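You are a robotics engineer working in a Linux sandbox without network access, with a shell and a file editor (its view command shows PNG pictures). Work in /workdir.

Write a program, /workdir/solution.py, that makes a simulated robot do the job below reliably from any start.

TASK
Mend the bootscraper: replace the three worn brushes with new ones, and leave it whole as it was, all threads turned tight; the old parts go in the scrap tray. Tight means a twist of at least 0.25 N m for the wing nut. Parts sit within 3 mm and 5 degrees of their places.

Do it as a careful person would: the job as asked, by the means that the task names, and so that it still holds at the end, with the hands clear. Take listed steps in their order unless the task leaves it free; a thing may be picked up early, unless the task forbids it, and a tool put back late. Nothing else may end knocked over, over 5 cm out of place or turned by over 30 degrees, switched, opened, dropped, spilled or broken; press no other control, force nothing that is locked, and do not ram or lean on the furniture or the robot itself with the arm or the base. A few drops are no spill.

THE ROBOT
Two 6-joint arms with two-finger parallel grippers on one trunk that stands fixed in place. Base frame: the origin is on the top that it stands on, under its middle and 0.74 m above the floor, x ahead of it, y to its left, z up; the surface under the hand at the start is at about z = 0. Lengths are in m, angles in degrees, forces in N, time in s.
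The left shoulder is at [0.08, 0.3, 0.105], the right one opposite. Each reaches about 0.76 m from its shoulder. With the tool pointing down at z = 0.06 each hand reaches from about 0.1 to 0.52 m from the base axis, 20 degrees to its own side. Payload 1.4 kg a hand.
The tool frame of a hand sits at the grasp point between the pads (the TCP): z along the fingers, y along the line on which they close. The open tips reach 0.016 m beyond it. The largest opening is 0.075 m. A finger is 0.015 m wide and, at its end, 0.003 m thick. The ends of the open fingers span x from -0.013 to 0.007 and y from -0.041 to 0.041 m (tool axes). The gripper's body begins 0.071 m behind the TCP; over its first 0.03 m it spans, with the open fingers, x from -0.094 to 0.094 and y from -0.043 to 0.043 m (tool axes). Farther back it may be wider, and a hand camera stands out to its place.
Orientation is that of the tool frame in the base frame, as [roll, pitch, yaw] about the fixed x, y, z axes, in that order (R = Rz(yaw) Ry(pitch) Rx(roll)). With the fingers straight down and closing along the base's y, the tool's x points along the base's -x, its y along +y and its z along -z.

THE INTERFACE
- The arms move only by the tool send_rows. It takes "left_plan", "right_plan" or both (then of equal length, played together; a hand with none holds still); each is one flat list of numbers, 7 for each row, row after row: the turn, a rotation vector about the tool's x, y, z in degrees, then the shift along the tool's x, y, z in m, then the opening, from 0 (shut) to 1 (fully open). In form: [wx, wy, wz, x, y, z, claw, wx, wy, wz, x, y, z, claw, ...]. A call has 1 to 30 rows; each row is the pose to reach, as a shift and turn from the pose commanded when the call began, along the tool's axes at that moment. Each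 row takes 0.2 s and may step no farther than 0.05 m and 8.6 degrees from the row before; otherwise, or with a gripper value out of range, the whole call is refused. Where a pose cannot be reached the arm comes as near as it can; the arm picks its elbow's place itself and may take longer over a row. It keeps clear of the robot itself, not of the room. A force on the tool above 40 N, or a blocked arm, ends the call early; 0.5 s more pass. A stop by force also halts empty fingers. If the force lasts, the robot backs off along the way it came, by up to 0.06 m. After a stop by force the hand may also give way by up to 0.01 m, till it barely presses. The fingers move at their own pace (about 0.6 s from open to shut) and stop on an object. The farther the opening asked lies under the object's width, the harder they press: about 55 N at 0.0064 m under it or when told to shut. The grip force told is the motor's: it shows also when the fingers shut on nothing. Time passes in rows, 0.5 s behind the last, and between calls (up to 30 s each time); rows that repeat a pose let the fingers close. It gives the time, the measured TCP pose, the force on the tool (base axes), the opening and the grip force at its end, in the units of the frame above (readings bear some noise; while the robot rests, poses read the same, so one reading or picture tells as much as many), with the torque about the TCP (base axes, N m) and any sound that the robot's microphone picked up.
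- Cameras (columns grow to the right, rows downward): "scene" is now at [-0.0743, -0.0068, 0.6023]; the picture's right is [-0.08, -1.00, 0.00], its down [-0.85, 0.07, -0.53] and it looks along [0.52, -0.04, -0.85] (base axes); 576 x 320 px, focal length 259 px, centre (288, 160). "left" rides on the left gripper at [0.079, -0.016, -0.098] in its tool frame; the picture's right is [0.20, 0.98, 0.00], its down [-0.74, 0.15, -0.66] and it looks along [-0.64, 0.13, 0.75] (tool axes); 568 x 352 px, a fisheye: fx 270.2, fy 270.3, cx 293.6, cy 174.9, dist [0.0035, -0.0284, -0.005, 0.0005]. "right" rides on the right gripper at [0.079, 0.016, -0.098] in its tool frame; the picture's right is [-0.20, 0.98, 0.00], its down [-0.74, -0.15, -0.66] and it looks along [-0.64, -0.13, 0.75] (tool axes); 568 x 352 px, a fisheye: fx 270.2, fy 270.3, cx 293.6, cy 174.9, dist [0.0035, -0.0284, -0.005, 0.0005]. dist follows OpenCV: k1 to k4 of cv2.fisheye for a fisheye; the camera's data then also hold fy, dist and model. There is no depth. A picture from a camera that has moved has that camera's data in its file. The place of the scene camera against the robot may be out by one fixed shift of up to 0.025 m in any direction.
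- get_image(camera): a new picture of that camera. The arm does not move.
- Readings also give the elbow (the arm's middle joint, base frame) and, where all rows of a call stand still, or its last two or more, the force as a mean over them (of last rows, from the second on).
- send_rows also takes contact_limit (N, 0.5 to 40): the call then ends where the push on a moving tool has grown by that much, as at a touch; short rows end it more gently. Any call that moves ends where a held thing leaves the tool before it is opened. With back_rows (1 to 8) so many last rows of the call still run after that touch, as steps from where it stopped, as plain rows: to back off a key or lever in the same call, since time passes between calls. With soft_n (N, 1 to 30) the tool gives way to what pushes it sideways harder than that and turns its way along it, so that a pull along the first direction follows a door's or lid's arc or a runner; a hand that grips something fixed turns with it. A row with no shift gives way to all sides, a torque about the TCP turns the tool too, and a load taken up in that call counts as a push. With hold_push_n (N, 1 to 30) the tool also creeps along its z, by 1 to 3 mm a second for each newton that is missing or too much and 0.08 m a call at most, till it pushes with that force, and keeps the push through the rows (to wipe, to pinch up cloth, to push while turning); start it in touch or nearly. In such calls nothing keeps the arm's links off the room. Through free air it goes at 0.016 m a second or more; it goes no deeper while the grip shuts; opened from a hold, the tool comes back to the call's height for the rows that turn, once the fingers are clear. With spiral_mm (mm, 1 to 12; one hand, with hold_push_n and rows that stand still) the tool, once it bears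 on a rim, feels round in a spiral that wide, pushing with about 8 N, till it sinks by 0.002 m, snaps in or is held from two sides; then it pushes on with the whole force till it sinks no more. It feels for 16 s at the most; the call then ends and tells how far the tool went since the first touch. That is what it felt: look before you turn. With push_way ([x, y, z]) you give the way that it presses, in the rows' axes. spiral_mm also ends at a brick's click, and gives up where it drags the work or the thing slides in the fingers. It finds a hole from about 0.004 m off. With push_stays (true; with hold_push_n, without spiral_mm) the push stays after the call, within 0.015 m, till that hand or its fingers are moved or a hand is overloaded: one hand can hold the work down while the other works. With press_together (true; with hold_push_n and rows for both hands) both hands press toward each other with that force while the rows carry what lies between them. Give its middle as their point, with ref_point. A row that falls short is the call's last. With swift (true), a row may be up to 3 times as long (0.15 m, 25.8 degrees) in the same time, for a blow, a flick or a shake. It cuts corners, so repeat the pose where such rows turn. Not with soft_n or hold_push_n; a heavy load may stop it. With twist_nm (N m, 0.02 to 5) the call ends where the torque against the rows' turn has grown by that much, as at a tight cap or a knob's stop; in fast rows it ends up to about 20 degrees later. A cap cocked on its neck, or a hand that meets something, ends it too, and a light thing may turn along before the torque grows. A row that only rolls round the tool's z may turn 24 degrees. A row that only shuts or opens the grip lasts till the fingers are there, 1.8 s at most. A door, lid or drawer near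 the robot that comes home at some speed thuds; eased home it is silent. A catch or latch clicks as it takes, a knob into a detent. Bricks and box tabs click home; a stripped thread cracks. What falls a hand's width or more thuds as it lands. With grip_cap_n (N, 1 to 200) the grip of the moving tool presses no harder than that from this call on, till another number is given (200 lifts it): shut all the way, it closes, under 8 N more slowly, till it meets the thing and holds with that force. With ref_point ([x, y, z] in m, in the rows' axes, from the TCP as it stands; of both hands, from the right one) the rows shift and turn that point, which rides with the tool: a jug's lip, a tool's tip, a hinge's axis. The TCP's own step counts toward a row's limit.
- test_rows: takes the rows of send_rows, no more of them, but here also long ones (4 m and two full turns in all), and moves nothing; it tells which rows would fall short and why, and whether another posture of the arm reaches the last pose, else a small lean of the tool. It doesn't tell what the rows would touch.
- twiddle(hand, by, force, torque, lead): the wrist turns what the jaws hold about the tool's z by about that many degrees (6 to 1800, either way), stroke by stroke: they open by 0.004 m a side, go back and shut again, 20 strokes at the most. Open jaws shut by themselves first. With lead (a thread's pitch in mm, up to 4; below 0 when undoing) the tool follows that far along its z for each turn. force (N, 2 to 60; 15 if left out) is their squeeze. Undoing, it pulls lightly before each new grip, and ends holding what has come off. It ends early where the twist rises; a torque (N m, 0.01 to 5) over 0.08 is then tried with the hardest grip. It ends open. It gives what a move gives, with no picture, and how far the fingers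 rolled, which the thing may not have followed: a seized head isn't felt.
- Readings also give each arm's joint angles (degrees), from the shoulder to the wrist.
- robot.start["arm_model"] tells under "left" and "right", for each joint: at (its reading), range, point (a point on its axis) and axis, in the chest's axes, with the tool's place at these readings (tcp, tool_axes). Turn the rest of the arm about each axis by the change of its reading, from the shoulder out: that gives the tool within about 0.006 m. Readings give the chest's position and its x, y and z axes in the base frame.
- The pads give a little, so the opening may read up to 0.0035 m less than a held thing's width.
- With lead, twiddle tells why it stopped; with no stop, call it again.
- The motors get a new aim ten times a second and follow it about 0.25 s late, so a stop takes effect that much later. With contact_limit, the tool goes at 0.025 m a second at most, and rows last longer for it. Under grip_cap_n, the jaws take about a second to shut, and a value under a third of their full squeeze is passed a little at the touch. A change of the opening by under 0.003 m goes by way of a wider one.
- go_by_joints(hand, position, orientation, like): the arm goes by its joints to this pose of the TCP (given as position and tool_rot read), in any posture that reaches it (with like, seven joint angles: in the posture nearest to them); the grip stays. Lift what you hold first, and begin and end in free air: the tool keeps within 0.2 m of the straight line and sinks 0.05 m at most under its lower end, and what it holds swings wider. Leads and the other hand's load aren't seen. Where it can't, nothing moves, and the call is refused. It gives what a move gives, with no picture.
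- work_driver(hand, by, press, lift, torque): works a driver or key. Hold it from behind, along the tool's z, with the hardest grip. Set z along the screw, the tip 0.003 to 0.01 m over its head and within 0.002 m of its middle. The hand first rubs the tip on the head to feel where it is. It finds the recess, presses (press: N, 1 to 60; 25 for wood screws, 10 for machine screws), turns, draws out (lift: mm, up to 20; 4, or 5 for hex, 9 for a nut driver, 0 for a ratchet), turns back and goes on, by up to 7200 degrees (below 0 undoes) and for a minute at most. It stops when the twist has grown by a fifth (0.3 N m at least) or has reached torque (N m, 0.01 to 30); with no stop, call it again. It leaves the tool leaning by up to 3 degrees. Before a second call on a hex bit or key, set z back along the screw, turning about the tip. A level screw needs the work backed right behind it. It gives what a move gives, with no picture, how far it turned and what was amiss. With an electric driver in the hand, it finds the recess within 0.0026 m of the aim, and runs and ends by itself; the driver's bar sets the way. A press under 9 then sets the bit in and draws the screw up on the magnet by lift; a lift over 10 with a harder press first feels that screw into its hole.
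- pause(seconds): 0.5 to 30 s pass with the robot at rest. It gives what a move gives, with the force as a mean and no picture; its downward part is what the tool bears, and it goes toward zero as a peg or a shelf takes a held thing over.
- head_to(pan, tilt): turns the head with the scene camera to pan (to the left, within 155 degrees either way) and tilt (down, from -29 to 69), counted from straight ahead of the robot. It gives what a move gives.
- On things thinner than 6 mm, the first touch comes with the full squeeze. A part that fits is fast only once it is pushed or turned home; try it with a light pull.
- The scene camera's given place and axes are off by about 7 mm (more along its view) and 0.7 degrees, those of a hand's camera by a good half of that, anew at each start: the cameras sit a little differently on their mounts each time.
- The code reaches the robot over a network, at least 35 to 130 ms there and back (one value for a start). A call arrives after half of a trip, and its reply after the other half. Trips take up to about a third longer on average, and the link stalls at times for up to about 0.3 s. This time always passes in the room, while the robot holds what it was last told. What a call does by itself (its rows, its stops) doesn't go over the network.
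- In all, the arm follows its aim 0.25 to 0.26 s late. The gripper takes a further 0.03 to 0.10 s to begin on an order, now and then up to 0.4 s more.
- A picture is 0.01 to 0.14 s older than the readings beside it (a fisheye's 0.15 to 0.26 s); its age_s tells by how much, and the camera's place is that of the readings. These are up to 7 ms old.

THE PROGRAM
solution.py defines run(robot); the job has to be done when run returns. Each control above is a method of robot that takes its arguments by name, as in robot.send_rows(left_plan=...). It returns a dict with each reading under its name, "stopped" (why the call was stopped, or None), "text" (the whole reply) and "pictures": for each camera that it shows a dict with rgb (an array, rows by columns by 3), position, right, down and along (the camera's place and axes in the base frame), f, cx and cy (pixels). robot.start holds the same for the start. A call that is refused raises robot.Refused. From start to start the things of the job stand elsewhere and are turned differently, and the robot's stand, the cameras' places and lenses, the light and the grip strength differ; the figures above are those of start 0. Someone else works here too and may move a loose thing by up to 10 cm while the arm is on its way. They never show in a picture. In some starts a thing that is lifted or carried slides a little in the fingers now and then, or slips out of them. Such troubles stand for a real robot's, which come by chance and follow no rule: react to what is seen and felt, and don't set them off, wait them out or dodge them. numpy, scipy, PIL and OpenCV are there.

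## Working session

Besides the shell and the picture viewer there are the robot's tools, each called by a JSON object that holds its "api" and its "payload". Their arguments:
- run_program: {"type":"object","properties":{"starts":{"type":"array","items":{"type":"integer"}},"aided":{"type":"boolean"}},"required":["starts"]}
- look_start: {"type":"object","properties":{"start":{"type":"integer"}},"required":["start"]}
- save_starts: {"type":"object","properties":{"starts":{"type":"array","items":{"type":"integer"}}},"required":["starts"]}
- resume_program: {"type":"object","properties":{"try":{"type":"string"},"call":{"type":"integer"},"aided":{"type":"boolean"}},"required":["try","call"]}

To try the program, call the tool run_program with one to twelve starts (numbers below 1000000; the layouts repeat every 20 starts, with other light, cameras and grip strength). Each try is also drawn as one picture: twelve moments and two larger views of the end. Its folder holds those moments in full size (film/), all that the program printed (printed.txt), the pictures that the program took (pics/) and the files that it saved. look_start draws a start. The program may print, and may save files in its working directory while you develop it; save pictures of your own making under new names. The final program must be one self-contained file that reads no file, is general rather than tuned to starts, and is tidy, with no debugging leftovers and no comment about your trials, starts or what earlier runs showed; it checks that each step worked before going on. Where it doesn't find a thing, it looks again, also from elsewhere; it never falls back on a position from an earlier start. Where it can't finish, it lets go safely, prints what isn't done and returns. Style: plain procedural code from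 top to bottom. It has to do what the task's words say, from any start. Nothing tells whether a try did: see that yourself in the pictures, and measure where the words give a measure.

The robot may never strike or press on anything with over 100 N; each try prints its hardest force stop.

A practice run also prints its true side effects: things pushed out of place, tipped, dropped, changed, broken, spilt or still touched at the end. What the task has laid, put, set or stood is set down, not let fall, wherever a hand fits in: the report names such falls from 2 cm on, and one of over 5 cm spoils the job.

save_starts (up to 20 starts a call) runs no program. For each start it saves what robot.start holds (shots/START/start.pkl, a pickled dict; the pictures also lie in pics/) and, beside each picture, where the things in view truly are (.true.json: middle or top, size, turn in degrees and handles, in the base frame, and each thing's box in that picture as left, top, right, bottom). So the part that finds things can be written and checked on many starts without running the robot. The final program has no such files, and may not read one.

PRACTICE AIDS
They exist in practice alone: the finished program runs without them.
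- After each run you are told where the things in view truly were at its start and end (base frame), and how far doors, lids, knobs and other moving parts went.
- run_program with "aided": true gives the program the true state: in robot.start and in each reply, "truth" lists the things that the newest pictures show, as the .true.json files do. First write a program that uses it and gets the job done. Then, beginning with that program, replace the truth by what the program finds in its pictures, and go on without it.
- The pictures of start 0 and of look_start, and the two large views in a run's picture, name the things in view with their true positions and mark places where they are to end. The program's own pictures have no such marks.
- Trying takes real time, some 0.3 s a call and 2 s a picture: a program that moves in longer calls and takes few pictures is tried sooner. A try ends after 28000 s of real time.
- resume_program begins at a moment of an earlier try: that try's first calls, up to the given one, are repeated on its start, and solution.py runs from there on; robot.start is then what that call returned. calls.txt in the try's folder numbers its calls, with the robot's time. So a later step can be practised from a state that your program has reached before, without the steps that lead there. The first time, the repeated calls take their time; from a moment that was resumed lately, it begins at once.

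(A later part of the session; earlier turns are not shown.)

View /workdir/pics/m.png

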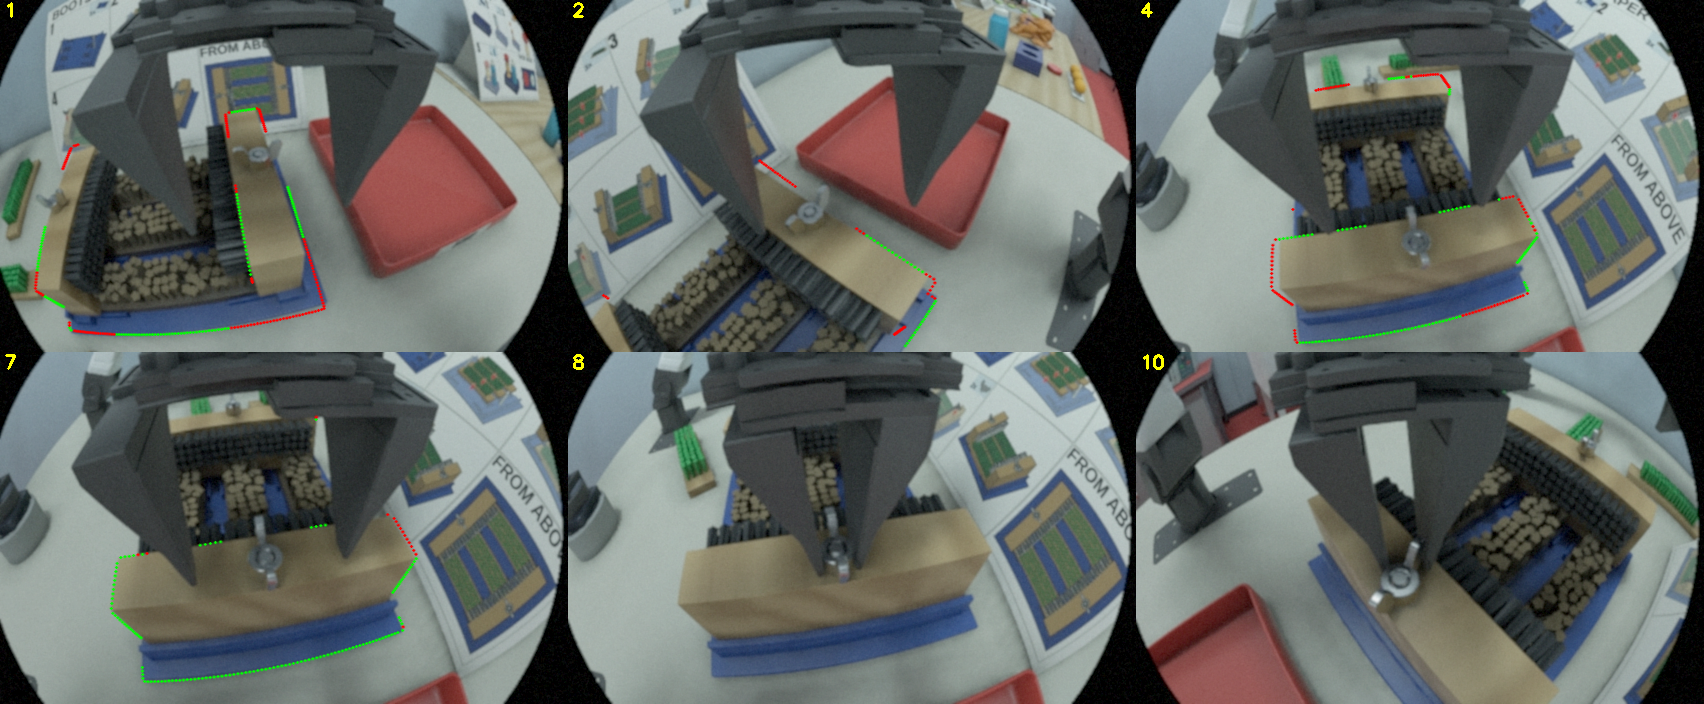

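```bash
cd /workdir; ls -la . dev runs; cat dev/build.sh; cat dev/a_geom.py dev/b_vision.py
```

```text
.:
total 60
drwxr-xr-x  7 agent agent  4096 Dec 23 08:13 .
drwxr-xr-x 22 root  root   4096 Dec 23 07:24 ..
drwxr-xr-x  3 agent agent  4096 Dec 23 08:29 dev
drwxr-xr-x  2 agent agent  4096 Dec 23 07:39 pics
drwxr-xr-x  7 agent agent  4096 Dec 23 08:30 runs
drwxr-xr-x 22 agent agent  4096 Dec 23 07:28 shots
-rw-r--r--  1 agent agent 27057 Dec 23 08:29 solution.py
drwxr-xr-x  3 agent agent  4096 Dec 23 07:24 start0

dev:
total 5432
drwxr-xr-x 3 agent agent    4096 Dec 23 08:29 .
drwxr-xr-x 7 agent agent    4096 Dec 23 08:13 ..
-rw-r--r-- 1 agent agent     320 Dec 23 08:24 V.npy
-rw-r--r-- 1 agent agent    1623 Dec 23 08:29 a_geom.py
-rw-r--r-- 1 agent agent    9673 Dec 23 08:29 b_vision.py
-rwxr-xr-x 1 agent agent     169 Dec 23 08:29 build.sh
-rw-r--r-- 1 agent agent    2342 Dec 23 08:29 c_arm.py
-rw-r--r-- 1 agent agent    6375 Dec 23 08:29 d_track.py
-rw-r--r-- 1 agent agent    1522 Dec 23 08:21 dims.py
-rw-r--r-- 1 agent agent    3288 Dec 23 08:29 e_move.py
-rw-r--r-- 1 agent agent 2996180 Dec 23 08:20 fits.pkl
-rw-r--r-- 1 agent agent 2442788 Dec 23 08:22 fits2.pkl
-rw-r--r-- 1 agent agent    2027 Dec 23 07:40 kin.py
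-rw-r--r-- 1 agent agent     814 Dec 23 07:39 mont.py
drwxr-xr-x 2 agent agent    4096 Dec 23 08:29 old
-rw-r--r-- 1 agent agent   27057 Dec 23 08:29 sol.py
-rw-r--r-- 1 agent agent    1414 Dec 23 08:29 view.py
-rw-r--r-- 1 agent agent    1935 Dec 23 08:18 vis0.py
-rw-r--r-- 1 agent agent    7930 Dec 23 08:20 vis1.py
-rw-r--r-- 1 agent agent    1792 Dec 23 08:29 x1.py
-rw-r--r-- 1 agent agent    1964 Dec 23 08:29 z_debug.py

runs:
total 28
drwxr-xr-x 7 agent agent 4096 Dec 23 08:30 .
drwxr-xr-x 7 agent agent 4096 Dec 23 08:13 ..
drwxr-xr-x 4 agent agent 4096 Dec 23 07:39 002_start2
drwxr-xr-x 4 agent agent 4096 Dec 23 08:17 003_start2
drwxr-xr-x 4 agent agent 4096 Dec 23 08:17 003_start4
drwxr-xr-x 4 agent agent 4096 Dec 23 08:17 003_start5
drwxr-xr-x 4 agent agent 4096 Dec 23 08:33 004_start5
#!/bin/bash
cd /workdir/dev; cat a_geom.py b_vision.py c_arm.py d_track.py e_move.py "$@" z_debug.py > ../solution.py; cp ../solution.py sol.py; python3 -c "import sol"
import cv2
import numpy as np
from scipy.special import expit

inv = np.linalg.inv
norm = np.linalg.norm
rad = np.radians


class Trouble(Exception):
    """A step could not be done."""


# ---------------------------------------------------------------- geometry

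def rot(vector):
    return cv2.Rodrigues(np.asarray(vector, float))[0]


def rotvec(R):
    return cv2.Rodrigues(np.ascontiguousarray(R, float))[0].ravel()


def pose(R=np.eye(3), p=(0, 0, 0)):
    T = np.eye(4)
    T[:3, :3], T[:3, 3] = R, p
    return T


def shift(x=0.0, y=0.0, z=0.0):
    return pose(p=(x, y, z))


def turn(x=0.0, y=0.0, z=0.0):
    return pose(rot(rad([x, y, z])))


def apply(T, points):
    return np.asarray(points, float) @ T[:3, :3].T + T[:3, 3]


def nudge(six):
    return pose(rot(six[3:]), six[:3])


def unnudge(T):
    return np.r_[T[:3, 3], rotvec(T[:3, :3])]


def cross_matrix(v):
    return np.array([[0, -v[2], v[1]], [v[2], 0, -v[0]], [-v[1], v[0], 0]])


def wrap(degrees, period=360):
    return (degrees + period / 2) % period - period / 2


def heading(T):
    return np.degrees(np.arctan2(T[1, 0], T[0, 0]))


def down(x=0.0, y=0.0, z=0.0, yaw=0.0, lean=0.0):
    """Tool pose with the fingers down; they lean towards yaw, away from the camera."""
    return shift(x, y, z) @ turn(z=yaw) @ turn(y=180 - lean)


def blend(A, B, t):
    return pose(A[:3, :3] @ rot(t * rotvec(A[:3, :3].T @ B[:3, :3])), A[:3, 3] + t * (B[:3, 3] - A[:3, 3]))


def apart(A, B):
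    """Distance in m and angle in degrees between two poses."""
    return norm(A[:3, 3] - B[:3, 3]), np.degrees(norm(rotvec(A[:3, :3].T @ B[:3, :3])))


# ---------------------------------------------------------------- pictures

TABLE, WOOD, BLUE, GREEN, RED, DARK, WORN, VAGUE, UNKNOWN = range(9)


def pixels(pic, X):
    """Points in the camera's frame to pixels."""
    r = np.hypot(X[:, 0], X[:, 1]) + 1e-12
    if "dist" in pic:
        th = np.arctan2(r, X[:, 2])
        s = th * np.polyval([*pic["dist"][::-1], 1], th * th) / r
    else:
        s = 1 / np.maximum(X[:, 2], 1e-3)
    return np.c_[pic["cx"] + pic["f"] * s * X[:, 0], pic["cy"] + pic.get("fy", pic["f"]) * s * X[:, 1]]


def rays(pic, uv):
    """Pixels to unit directions in the camera's frame."""
    x = (uv[:, 0] - pic["cx"]) / pic["f"]
    y = (uv[:, 1] - pic["cy"]) / pic.get("fy", pic["f"])
    r = np.hypot(x, y) + 1e-12
    th = np.arctan(r)
    if "dist" in pic:
        for _ in range(7):
            th = r / np.polyval([*pic["dist"][::-1], 1], th * th)
    return np.c_[np.sin(th) * x / r, np.sin(th) * y / r, np.cos(th)]


def classify(pic):
    """Add soft colour maps to a picture, balanced so that the table is grey."""
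    img = cv2.GaussianBlur(pic["rgb"].astype(np.float32), (0, 0), 0.7)
    logs = np.log(img + 6)
    a, b, light = logs[..., 0] - logs[..., 1], logs[..., 2] - logs[..., 1], img.mean(2)
    bright = light > np.percentile(light, 65)
    grey = bright & (np.abs(a + 0.1) < 0.2) & (np.abs(b + 0.04) < 0.12)
    grey = grey if grey.sum() > 500 else bright
    counts, a_bins, b_bins = np.histogram2d(a[grey], b[grey], bins=(70, 60), range=((-0.35, 0.35), (-0.3, 0.3)))
    i, j = np.unravel_index(cv2.GaussianBlur(counts, (0, 0), 2).argmax(), counts.shape)
    a, b, light = a - a_bins[i] - 0.005, b - b_bins[j] - 0.005, light / np.median(light[grey])
    tan, off_tan = 0.45 * a - 0.89 * b, 0.89 * a + 0.45 * b
    maps = {WOOD: expit((tan - 0.17) / 0.035) * expit((0.3 - off_tan) / 0.05) * expit((off_tan + 0.22) / 0.05),
            BLUE: expit((b - 0.27) / 0.05) * expit(-(a + 0.03) / 0.05),
            GREEN: expit((-a - 0.4) / 0.07) * expit((-b - 0.1) / 0.07),
            RED: expit((a - 0.5) / 0.07) * expit((b + 0.25) / 0.05)}
    maps[DARK] = expit((0.58 - light) / 0.06) * np.prod([1 - m for m in maps.values()], 0)
    pic.update(img=img, light=light, tan=tan, hidden=np.zeros(light.shape, bool),
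               maps={k: m.astype(np.float32) for k, m in maps.items()})
    return pic


def sample(image, uv):
    uv = uv.astype(np.float32)
    return cv2.remap(image, uv[..., 0], uv[..., 1], cv2.INTER_LINEAR, borderMode=cv2.BORDER_REPLICATE)


def sample_maps(pic, colours, uv, blur=0):
    values = np.zeros(uv.shape[:2], np.float32)
    for colour in np.unique(colours):
        image = cv2.GaussianBlur(pic["maps"][colour], (0, 0), blur) if blur else pic["maps"][colour]
        values[colours == colour] = sample(image, uv[colours == colour])
    return values


def in_view(pic, X):
    """Which points (camera frame) lie in the picture and not behind the fingers."""
    uv = pixels(pic, X)
    height, width = pic["hidden"].shape
    ok = (uv[:, 0] > 4) & (uv[:, 0] < width - 5) & (uv[:, 1] > 4) & (uv[:, 1] < height - 5) & (X[:, 2] > 0.005)
    ok[ok] = ~pic["hidden"][uv[ok, 1].astype(int), uv[ok, 0].astype(int)]
    return ok


# ---------------------------------------------------------------- fitting shapes to pictures

def box(x, y, z, colour, sharp=True):
    return np.array([min(x), min(y), min(z)]), np.array([max(x), max(y), max(z)]), colour, sharp


def cast(scene, directions):
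    """Distance and colour of the first box that each ray from the camera meets."""
    depth, colour = np.full(len(directions), 9.0), np.full(len(directions), TABLE)
    for T, boxes in scene:
        back = inv(T)
        d = back[:3, :3] @ directions.T
        d[np.abs(d) < 1e-9] = 1e-9
        for low, high, kind, _ in boxes:
            a, b = (low - back[:3, 3])[:, None] / d, (high - back[:3, 3])[:, None] / d
            near, far = np.minimum(a, b).max(0), np.maximum(a, b).min(0)
            hit = (near < far) & (near > 0) & (near < depth)
            depth[hit], colour[hit] = near[hit], kind
    return depth, colour


def edge_normals(pic, T, points, directions):
    along = pixels(pic, apply(T, points + 1e-4 * directions)) - pixels(pic, apply(T, points))
    return along[:, ::-1] * [1, -1] / (norm(along, axis=1)[:, None] + 1e-12)


def outline(pic, T, boxes, others):
    """Visible points on box edges where the colour changes: points, outward normals, inner colour."""
    points, directions, colours = [], [], []
    for low, high, colour, sharp in boxes:
        for axis in range(3) if sharp else ():
            steps = np.arange(low[axis] + 0.002, high[axis] - 0.0015, 0.003)
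            for first in low, high:
                for second in low, high:
                    edge = np.empty((len(steps), 3))
                    edge[:, axis], edge[:, axis - 1], edge[:, axis - 2] = steps, first[axis - 1], second[axis - 2]
                    points.append(edge)
                    directions.append(np.tile(np.eye(3)[axis], (len(steps), 1)))
                    colours.append(np.full(len(steps), colour))
    points, directions, colours = map(np.concatenate, (points, directions, colours))
    X = apply(T, points)
    scene, distance = [(T, boxes), *others], norm(X, axis=1)
    ok = in_view(pic, X) & (cast(scene, X / distance[:, None])[0] > distance - 0.0005)
    points, colours, uv = points[ok], colours[ok], pixels(pic, X[ok])
    normals = edge_normals(pic, T, points, directions[ok])
    a, far_a, b, far_b = (cast(scene, rays(pic, uv + k * normals))[1] for k in (-0.4, -3, 0.4, 3))
    flip = b == colours
    normals[flip] *= -1
    ok = (a != b) & (a == far_a) & (b == far_b) & ((a == colours) | flip) & (np.where(flip, a, b) != UNKNOWN)
    return points[ok], normals[ok], colours[ok]


def find_edges(pic, uv, normals, colours, reach):
    """Where each colour really ends along its normal, and whether such an end was found."""
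    steps, rows = np.arange(-reach - 6, reach + 7), np.arange(len(uv))
    line = uv[:, None] + steps[None, :, None] * normals[:, None]
    share = sample_maps(pic, colours, line)
    fall = sum(share[:, 6 - k:-6 - k] - share[:, 6 + k:-6 + k] for k in (1, 2, 3)) / 3
    best = (fall * (1 - 0.3 * (steps[6:-6] / reach) ** 2)).argmax(1)
    profile = sample(pic["img"], line)[rows[:, None], best[:, None] + np.arange(13)]
    profile = np.einsum("ntk,nk->nt", profile, profile[:, 2:4].mean(1) - profile[:, 9:11].mean(1))
    slope = profile[:, :-2] - profile[:, 2:]
    peak = 3 + slope[:, 3:8].argmax(1)
    before, at, after = slope[rows, peak - 1], slope[rows, peak], slope[rows, peak + 1]
    fine = np.clip(0.5 * (before - after) / np.minimum(before - 2 * at + after, -1e-3), -1, 1)
    found = uv + (best - reach + peak - 5 + fine)[:, None] * normals
    return found, (fall[rows, best] > 0.4) & (sample(pic["hidden"].astype(np.uint8), found[None])[0] == 0)


def slide_outline(pic, uv, normals, colours, reach):
    """Shift and turn an outline in the picture to where it matches best."""
    steps = np.arange(-reach, reach + 1, 3.0)
    shifts = np.array([(a, b) for a in steps for b in steps])
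    middle, few, best = uv.mean(0), slice(None, None, len(uv) // 200 + 1), (-9, uv)
    for angle in rad(np.arange(-6, 7, 2)):
        turned = (uv - middle) @ rot([0, 0, angle])[:2, :2] + middle
        inner, outer = (sample_maps(pic, colours[few], (turned + k * normals)[few, None] + shifts, 2) for k in (-4, 4))
        score = (inner - outer).mean(0) * (1 - 0.15 * (shifts ** 2).sum(1) / reach ** 2)
        if score.max() > best[0]:
            best = score.max(), turned + shifts[score.argmax()]
    return best[1]


def align(pic, T, points, normals, found, prior, prior_info, scale):
    """Robust least squares: bring model points onto the found edges. Returns the pose and its information."""
    for _ in range(5):
        uv = pixels(pic, apply(T, points))
        miss = ((found - uv) * normals).sum(1)
        J = np.stack([((pixels(pic, apply(T @ nudge(1e-5 * e), points)) - uv) * normals).sum(1) / 1e-5
                      for e in np.eye(6)], 1)
        weight = 1 / ((1 + (miss / scale) ** 2) * max(scale, 1.8)) ** 2
        info = J.T @ (J * weight[:, None]) + prior_info
        T = T @ nudge(np.linalg.solve(info, J.T @ (weight * miss) + prior_info @ unnudge(inv(T) @ prior)))
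    return T, info


def fit(pic, prior, covariance, shape):
    """Fit a pose in the camera's frame; shape(T) gives its outline. Returns pose, covariance, share matched."""
    T, prior_info = prior, inv(covariance)
    points, normals, colours = shape(T)
    if len(points) < 20:
        return prior, covariance, 0.0
    uv = pixels(pic, apply(T, points))
    spread = sum((pixels(pic, apply(T @ nudge(e), points)) - uv) ** 2 for e in np.linalg.cholesky(covariance).T)
    spread = np.sqrt(np.median(spread.sum(1)))
    if spread > 4:
        found = slide_outline(pic, uv, normals, colours, min(3 * int(spread), 45))
        T, _ = align(pic, T, np.r_[points, points], np.repeat(np.eye(2), len(points), 0), np.r_[found, found],
                     prior, prior_info, 20)
    for reach, scale in (10, 6), (7, 3), (4, 1.5), (3, 1), (3, 1):
        points, normals, colours = shape(T)
        if len(points) < 20:
            return prior, covariance, 0.0
        found, ok = find_edges(pic, pixels(pic, apply(T, points)), normals, colours, reach)
        T, info = align(pic, T, points[ok], normals[ok], found[ok], prior, prior_info, scale)
    miss = ((found - pixels(pic, apply(T, points))) * normals).sum(1)
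    good = ok & (np.abs(miss) < 1.5)
    note_fit(pic, T, points, good)  #D
    return T, inv(info), good.mean()
```

```bash
cd /workdir; cat dev/c_arm.py dev/d_track.py dev/e_move.py dev/z_debug.py dev/x1.py
```

```text
# ---------------------------------------------------------------- the arms

SIDE = {"left": 1, "right": -1}
JOINTS = [0, 1, 3, 4, 5, 6]
OPEN = 0.075


def forward(arm, q):
    """Tool pose and Jacobian at joint angles q."""
    T, lines = arm["chest"], []
    for axis, point, angle in zip(arm["axes"], arm["points"], rad(q - arm["at"])):
        lines.append((T[:3, :3] @ axis, apply(T, point)))
        R = rot(axis * angle)
        T = T @ pose(R, point - R @ point)
    T = T @ arm["tool"]
    return T, np.array([[*(cross_matrix(a) @ (T[:3, 3] - p)), *a] for a, p in lines]).T


def inverse(arm, T):
    """Joint angles for a tool pose, and the degrees left to the nearest joint limit."""
    out = T[:2, 3] - arm["points"][0][:2]
    bearing = np.degrees(np.arctan2(out[1], out[0]))
    q = np.array([bearing * arm["axes"][0][2], 25, 76, 79, 90, 0])
    q[5] = wrap(heading(T @ turn(y=180)) - bearing) * np.sign(arm["axes"][5][2])
    for _ in range(40):
        now, J = forward(arm, q)
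        miss = np.r_[T[:3, 3] - now[:3, 3], rotvec(T[:3, :3] @ now[:3, :3].T)]
        if np.abs(miss).max() < 5e-5:
            return q, min((q - arm["range"][:, 0]).min(), (arm["range"][:, 1] - q).min())
        step = np.linalg.solve(J.T @ J + 1e-5 * np.eye(6), J.T @ miss)
        q = q + np.degrees(step * min(1, 0.4 / np.abs(step).max()))
    return q, -99.0


def new_arm(start, name):
    model = start["arm_model"][name]
    arm = {key: np.array(model[source], float)[JOINTS]
           for key, source in (("axes", "axis"), ("points", "point"), ("at", "at"), ("range", "range"))}
    arm["axes"] /= norm(arm["axes"], axis=1)[:, None]
    u, _, vt = np.linalg.svd(np.array(model["tool_axes"]).T)
    arm.update(name=name, side=SIDE[name], tool=pose(u @ vt, model["tcp"]), chest=shift(*start["chest position"]))
    take_readings(arm, start)
    arm.update(sent=arm["read"], opening=arm["gap"])
    return arm


def take_readings(arm, reply):
    name = arm["name"]
    roll, pitch, yaw = reply[name + "_tool_rot"]
    arm["read"] = shift(*reply[name + "_position"]) @ turn(z=yaw) @ turn(y=pitch) @ turn(x=roll)
    arm["q"] = np.array(reply[name + "_joint angles"], float)[JOINTS]
    arm["gap"] = reply[name + "_finger_gap"]
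    arm["force"] = np.array(reply[name + "_ft_force"])
    arm["moment"] = np.array(reply[name + "_moment"])


# ---------------------------------------------------------------- what is where
# One Kalman filter holds the errors of both arms and the places (x, y, yaw) of the things.
# For each arm: joint offsets, play in the joints, a fixed shift, and the camera's place on its mount.

OFFSETS, PLAY, SHIFT, CAMERA = slice(0, 6), slice(6, 12), slice(12, 15), slice(15, 21)
PLAY_SD = np.array([0.12, 0.08, 0.08, 0.12, 0.25, 0.15])
ARM_SD = np.r_[0.6, 0.5, 0.7, 3, 2.5, 3, PLAY_SD, 0.011, 0.005, 0.004, [0.0035] * 3, [0.004] * 3]
MOUNT = {"left": pose(rot([-0.5998, -0.4878, 1.3035]), [0.0786, -0.0162, -0.0973]),
         "right": pose(rot([-0.5153, -0.6327, 1.6894]), [0.0786, 0.0162, -0.0973])}
SIGHT_SD = np.r_[[0.00015] * 3, [0.0012] * 3]

# A finger, measured from its pad: a hull around it, and the edges that the camera sees against the table.
FINGER_HULLS = [[(-8, 0, 16), (8, 0, 16), (8, 3, 16), (-8, 3, 16), (8, 8, -12), (8, 0, -12), (-28, 0, -12)],
                [(8, 8, -12), (8, 0, -12), (-28, 0, -12), (8, 26, -55), (12, 26, -72), (9, 0, -72), (-52, 0, -47),
                 (-40, 28, -63)]]
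FINGER_EDGES = [([(-4.0, 0, 15.9), (-14.1, 0, 5.5), (-40.7, 0, -31.6)], [(7, 1.5, 18.8), (7, 7.1, -11.9), (7, 21.8, -47.3)]),
                ([(-4.1, 0, 17.1), (-15.4, 0, 7.1), (-36.6, 0, -34.1)], [(7, 1.0, 21.1), (7, 7.1, -12.4), (7, 23.0, -50.3)])]

S = {}


def begin(robot):
    S.update(robot=robot, things={}, x=np.zeros(42), P=np.diag(np.tile(ARM_SD, 2) ** 2))
    S["arms"] = {name: new_arm(robot.start, name) for name in SIDE}
    for k, arm in enumerate(S["arms"].values()):
        arm.update(index=np.arange(21 * k, 21 * k + 21), load=None)


def mount(arm, x=None):
    return MOUNT[arm["name"]] @ nudge((S["x"] if x is None else x)[arm["index"]][CAMERA])


def true_pose(arm, read, q, x=None):
    """Where the tool really is when it reads so."""
    errors = (S["x"] if x is None else x)[arm["index"]]
    bent = forward(arm, q + errors[OFFSETS] + errors[PLAY])[0]
    return shift(*errors[SHIFT]) @ bent @ inv(forward(arm, q)[0]) @ read


def tool(arm, x=None):
    return true_pose(arm, arm["read"], arm["q"], x)


def reading_for(arm, T):
    """The reading at which the tool is really at T."""
    errors = S["x"][arm["index"]]
    q, _ = inverse(arm, shift(*-errors[SHIFT]) @ T)
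    return forward(arm, q - errors[OFFSETS] - errors[PLAY])[0]


def put(name, boxes, T, sd, sd_yaw):
    """Enter a thing that stands upright at T, known to within sd (m) and sd_yaw (degrees)."""
    if name not in S["things"]:
        S["things"][name] = {"index": len(S["x"]) + np.arange(3)}
        S["x"], S["P"] = np.pad(S["x"], (0, 3)), np.pad(S["P"], (0, 3))
    thing = S["things"][name]
    thing.update(boxes=boxes, z=T[2, 3])
    i = thing["index"]
    S["x"][i] = T[0, 3], T[1, 3], heading(T)
    S["P"][i, :] = S["P"][:, i] = 0
    doubt(name, sd, sd_yaw)


def doubt(name, sd, sd_yaw):
    i = S["things"][name]["index"]
    S["P"][i, i] += np.square([sd, sd, sd_yaw])


def place(name, x=None):
    thing = S["things"][name]
    px, py, yaw = (S["x"] if x is None else x)[thing["index"]]
    return shift(px, py, thing["z"]) @ turn(z=yaw)


def observe(pic, model, index, shape, least):
    """Fit model(state), a pose in the camera's frame, to the picture; if it matches, update the filter."""
    prior, H = model(S["x"]), np.zeros((6, len(S["x"])))
    for i in index:
        x = S["x"].copy()
        x[i] += 1e-4
        H[:, i] = unnudge(inv(prior) @ model(x)) / 1e-4
    covariance = H @ S["P"] @ H.T + np.diag(SIGHT_SD ** 2)
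    T, after, share = fit(pic, prior, covariance, shape)
    change, info = unnudge(inv(prior) @ T), inv(covariance)
    surprise = change @ info @ change
    log("   fit %.2f surprise %.1f" % (share, surprise), (1000 * (T - prior)[:3, 3]).round(1), np.degrees(change[3:]).round(1))  #D
    if share < least or surprise > 60:
        return False
    gain = S["P"] @ H.T @ info
    S["x"] = S["x"] + gain @ change
    S["P"] = S["P"] - gain @ (covariance - after) @ gain.T
    return True


def photo(arm):
    """A classified picture from a hand's camera, with the hand itself masked out."""
    pic = classify(dict(S["robot"].get_image(camera=arm["name"])["pictures"][arm["name"]]))
    hidden = np.zeros(pic["hidden"].shape, np.uint8)
    for side in -1, 1:
        for hull in FINGER_HULLS:
            corners = (np.array(hull) / 1000 + [0, arm["gap"] / 2, 0]) * [1, side, 1]
            between = np.concatenate([(t * corners[:, None] + (1 - t) * corners).reshape(-1, 3) for t in (0, 0.3, 0.5)])
            uv = pixels(pic, apply(inv(mount(arm)), between))
            cv2.fillConvexPoly(hidden, cv2.convexHull(np.round(uv).astype(np.int32)), 1)
    hidden[292:, 120:480] = 1
    v, u = np.indices(hidden.shape)
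    hidden[np.hypot(u - pic["cx"], v - pic["cy"]) > 272] = 1
    pic["hidden"] = cv2.dilate(hidden, cv2.getStructuringElement(cv2.MORPH_ELLIPSE, (11, 11))) > 0
    note_photo(arm, pic)  #D
    return pic


def see_fingers(arm, pic):
    """Find the camera's place on the hand from the outline of the open fingers."""
    pic = dict(pic, hidden=np.zeros_like(pic["hidden"]))
    points, directions = [], []
    for side, (pad_edge, back_edge) in zip((arm["side"], -arm["side"]), FINGER_EDGES):
        for edge, counts, outward in (pad_edge, (4, 25), -side), (back_edge, (14, 18), side):
            corners = (np.array(edge) / 1000 + [0, arm["gap"] / 2, 0]) * [1, side, 1]
            for a, b, count in zip(corners, corners[1:], counts):
                points += [a + t * (b - a) for t in np.linspace(0, 1, count + 2)[1:-1]]
                directions += [outward * (b - a)] * count
    points, directions = np.array(points), np.array(directions)
    return observe(pic, lambda x: inv(mount(arm, x)), arm["index"][CAMERA],
                   lambda T: (points, edge_normals(pic, T, points, directions), np.full(len(points), DARK)), 0.7)


def see(arm, pic, name, least=0.6):
    """Find a standing thing in the picture, near where it is expected."""
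    thing = S["things"][name]
    held = [(inv(mount(arm)) @ arm["load"]["pose"], arm["load"]["boxes"])] if arm["load"] else []
    log("  see", name)  #D
    return observe(pic, lambda x: inv(tool(arm, x) @ mount(arm, x)) @ place(name, x),
                   np.r_[arm["index"], thing["index"]], lambda T: outline(pic, T, thing["boxes"], held), least)


# ---------------------------------------------------------------- moving

def update(reply):
    """Take in a reply. The play of a joint that has moved is unknown again."""
    for arm in S["arms"].values():
        before = arm["q"]
        take_readings(arm, reply)
        kept = np.exp(-np.abs(arm["q"] - before) / 2)
        i = arm["index"][PLAY]
        S["x"][i] *= kept
        S["P"][i, :] *= kept[:, None]
        S["P"][:, i] *= kept
        S["P"][i, i] += (1 - kept ** 2) * PLAY_SD ** 2
    return reply


def send(arm, poses, opening=None, **options):
    """Command these poses (as read), one a row. Returns the last reply."""
    opening = [arm["opening"] if opening is None else opening] * len(poses) if np.ndim(opening) == 0 else opening
    for first in range(0, len(poses), 30):
        rows = []
        for T, gap in zip(poses[first:first + 30], opening[first:first + 30]):
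            six = unnudge(inv(arm["sent"]) @ T)
            rows += [*np.degrees(six[3:]), *six[:3], np.clip(gap / OPEN, 0, 1)]
        reply = update(S["robot"].send_rows(**{arm["name"] + "_plan": [float(v) for v in rows]}, **options))
        arm["sent"], arm["opening"] = T, gap
        note_move(arm, reply, options)  #D
        if reply["stopped"] or any("out of reach" in key for key in reply):
            arm["sent"] = arm["read"]
            break
    return reply


def line(A, B, step=0.03, angle=7.0):
    distance, degrees = apart(A, B)
    count = int(max(distance / step, degrees / angle)) + 1
    return [blend(A, B, (k + 1) / count) for k in range(count)]


def reachable(arm, T, margin=2.0):
    return inverse(arm, reading_for(arm, T))[1] > margin


def leaned(arm, T, margin=2.0):
    """T, leaned away from the shoulder as far as it takes to be reached."""
    out = T[:2, 3] - arm["points"][0][:2]
    axis = np.array([out[1], -out[0], 0]) / norm(out)
    for angle in range(0, 50):
        tilted = pose(rot(axis * rad(angle)) @ T[:3, :3], T[:3, 3])
        if reachable(arm, tilted, margin):
            return tilted
    raise Trouble("the %s hand cannot reach %s" % (arm["name"], T[:3, 3].round(2)))


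def swing(arm, T, opening=None):
    """Go to T through free air, joint by joint."""
    goal = reading_for(arm, leaned(arm, T))
    q0, q1 = inverse(arm, arm["sent"])[0], inverse(arm, goal)[0]
    distance, degrees = apart(arm["sent"], goal)
    count = int(max(distance / 0.03, degrees / 6, np.abs(q1 - q0).max() / 6)) + 1
    return send(arm, [forward(arm, q0 + (q1 - q0) * (k + 1) / count)[0] for k in range(count)], opening)


def go(arm, T, opening=None, step=0.03, hold=0, **options):
    """Go straight to T, allowing for how far the arm now lags behind its command."""
    read = reading_for(arm, T)
    goal = pose(arm["sent"][:3, :3] @ arm["read"][:3, :3].T @ read[:3, :3], read[:3, 3] + (arm["sent"] - arm["read"])[:3, 3])
    return send(arm, line(arm["sent"], goal, step) + [goal] * hold, opening, **options)


def settle(arm, T, within=0.0005, tries=8):
    for _ in range(tries):
        distance, degrees = apart(tool(arm), T)
        if distance < within and degrees < 0.6:
            return True
        go(arm, T)
    return False


def grip(arm, opening, rows=1, **options):
    return send(arm, [arm["sent"]] * rows, opening, **options)


import pickle, sys
DBG = dict(lines=[], pics=[], moves=[], fits=[])
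np.set_printoptions(suppress=True, linewidth=200)
def log(*a):
    DBG["lines"].append(" ".join(str(x) for x in a))
def note_fit(pic, T, points, good):
    DBG["fits"].append((len(DBG["pics"]) - 1, pixels(pic, apply(T, points)).astype(np.float32), good))
def note_photo(arm, pic):
    raw = {k: v for k, v in pic.items() if k not in ("img", "light", "tan", "maps", "hidden", "rgb")}
    DBG["pics"].append(dict(pic=raw, png=cv2.imencode(".png", pic["rgb"])[1], hidden=np.packbits(pic["hidden"]), arm={k: (dict(v) if isinstance(v, dict) else v) for k, v in arm.items()}, x=S["x"].copy(), P=S["P"].copy(), things={k: dict(v) for k, v in S["things"].items()}))
    log("PHOTO", len(DBG["pics"]) - 1, arm["name"])
def note_move(arm, reply, options):
    DBG["n"] = DBG.get("n", 0) + 1
    DBG["moves"].append(dict(name=arm["name"], sent=arm["sent"], read=arm["read"], q=arm["q"], qs=inverse(arm, arm["sent"])[0], F=arm["force"], M=arm["moment"], opt=options, stop=reply["stopped"], truth=reply.get("truth")))
    T = tool(arm)
    std = ("stopped", "text", "time_s", "chest", "head pan", "truth", "pictures", "left_", "right_", "left joints allow", "right joints allow")
    odd = {k: v for k, v in reply.items() if not k.startswith(std)}
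    log("t%.0f" % reply["time_s"], arm["name"][0], (T[:3, 3] * 1000).round(1), "yaw %.1f" % heading(T @ turn(y=180)), "z", np.degrees(T[:2, 2]).round(1), "lag", ((arm["read"] - arm["sent"])[:3, 3] * 1000).round(1),
        "F", arm["force"], "Mz", arm["moment"][2], "gap %.1f" % (1000 * arm["gap"]), reply[arm["name"] + "_gripper_force"], options or "", (reply["stopped"] or "")[:200], odd or "")
def dump():
    open("log.txt", "w").write("\n".join(DBG["lines"]) + "\n")
    DBG["S"] = {k: v for k, v in S.items() if k != "robot"}
    pickle.dump(DBG, open("log.pkl", "wb"))
_run = run
def run(robot):
    try:
        _run(robot)
    finally:
        dump()
def scraper():
    B=[box((-.105,.105),(-.135,.135),(.002,.007),BLUE)]
    for s in(-1,1):
        B+=[box((-.088,.088),(s*.0775,s*.1135),(.022,.086),WOOD),box((-.08,.08),(s*.055,s*.0775),(.046,.084),VAGUE,False),box((-.02,.02),(s*.08,s*.123),(.086,.109),UNKNOWN,False),
            box((-.095,.095),(s*.096,s*.126),(.008,.028),UNKNOWN,False),box((-.085,.085),(s*.05,s*.096),(.008,.03),UNKNOWN,False)]
    for x in(-.062,0,.062): B+=[box((x-.021,x+.021),(-.092,.092),(.008,.022),UNKNOWN,False),box((x-.024,x+.024),(-.08,.08),(.022,.047),UNKNOWN,False)]
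    return B
def truth(r,names=('wing nut','bootscraper base')):
    for t in r.get('truth') or []:
        if t['name'] in names: log('      TRUE',t['name'],t['centre'],t['yaw'],t['tilt'])
def run(robot):
    begin(robot); arm=S['arms']['right']
    b=[t for t in robot.start['truth'] if t['name']=='bootscraper base'][0]['centre']
    put('base',scraper(),shift(b[0],b[1],0),.003,.5)
    swing(arm,down(.3,-.3,.15)); swing(arm,down(.2,-.3,.10,0,-15)); see_fingers(arm,photo(arm))
    swing(arm,down(.25,-.3,.15))
    for x,y,z,yaw in [(-.08,-.1,.15,0),(-.03,-.1,.15,-40),(0,-.13,.145,60),(0,-.1015,.14,90)]:
        swing(arm,place('base')@down(x,y,z,yaw)); see(arm,photo(arm),'base'); log(S['x'][arm['index']].round(4),S['x'][-3:])
    for z in (.13,.108,.108):
        settle(arm,place('base')@down(0,-.1015,z,90)); see(arm,photo(arm),'base')
    settle(arm,place('base')@down(0,-.1015,.105,90))
    r=grip(arm,0,grip_cap_n=20); photo(arm); truth(robot.get_image(camera='scene'))
    for k in range(2):
        r=update(robot.twiddle(hand='right',by=-360,lead=-1.25,force=20)); log(r['text'][r['text'].index('right_pos'):]); arm['sent']=arm['read']; arm['opening']=arm['gap']
        photo(arm); truth(robot.get_image(camera='scene'))
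```

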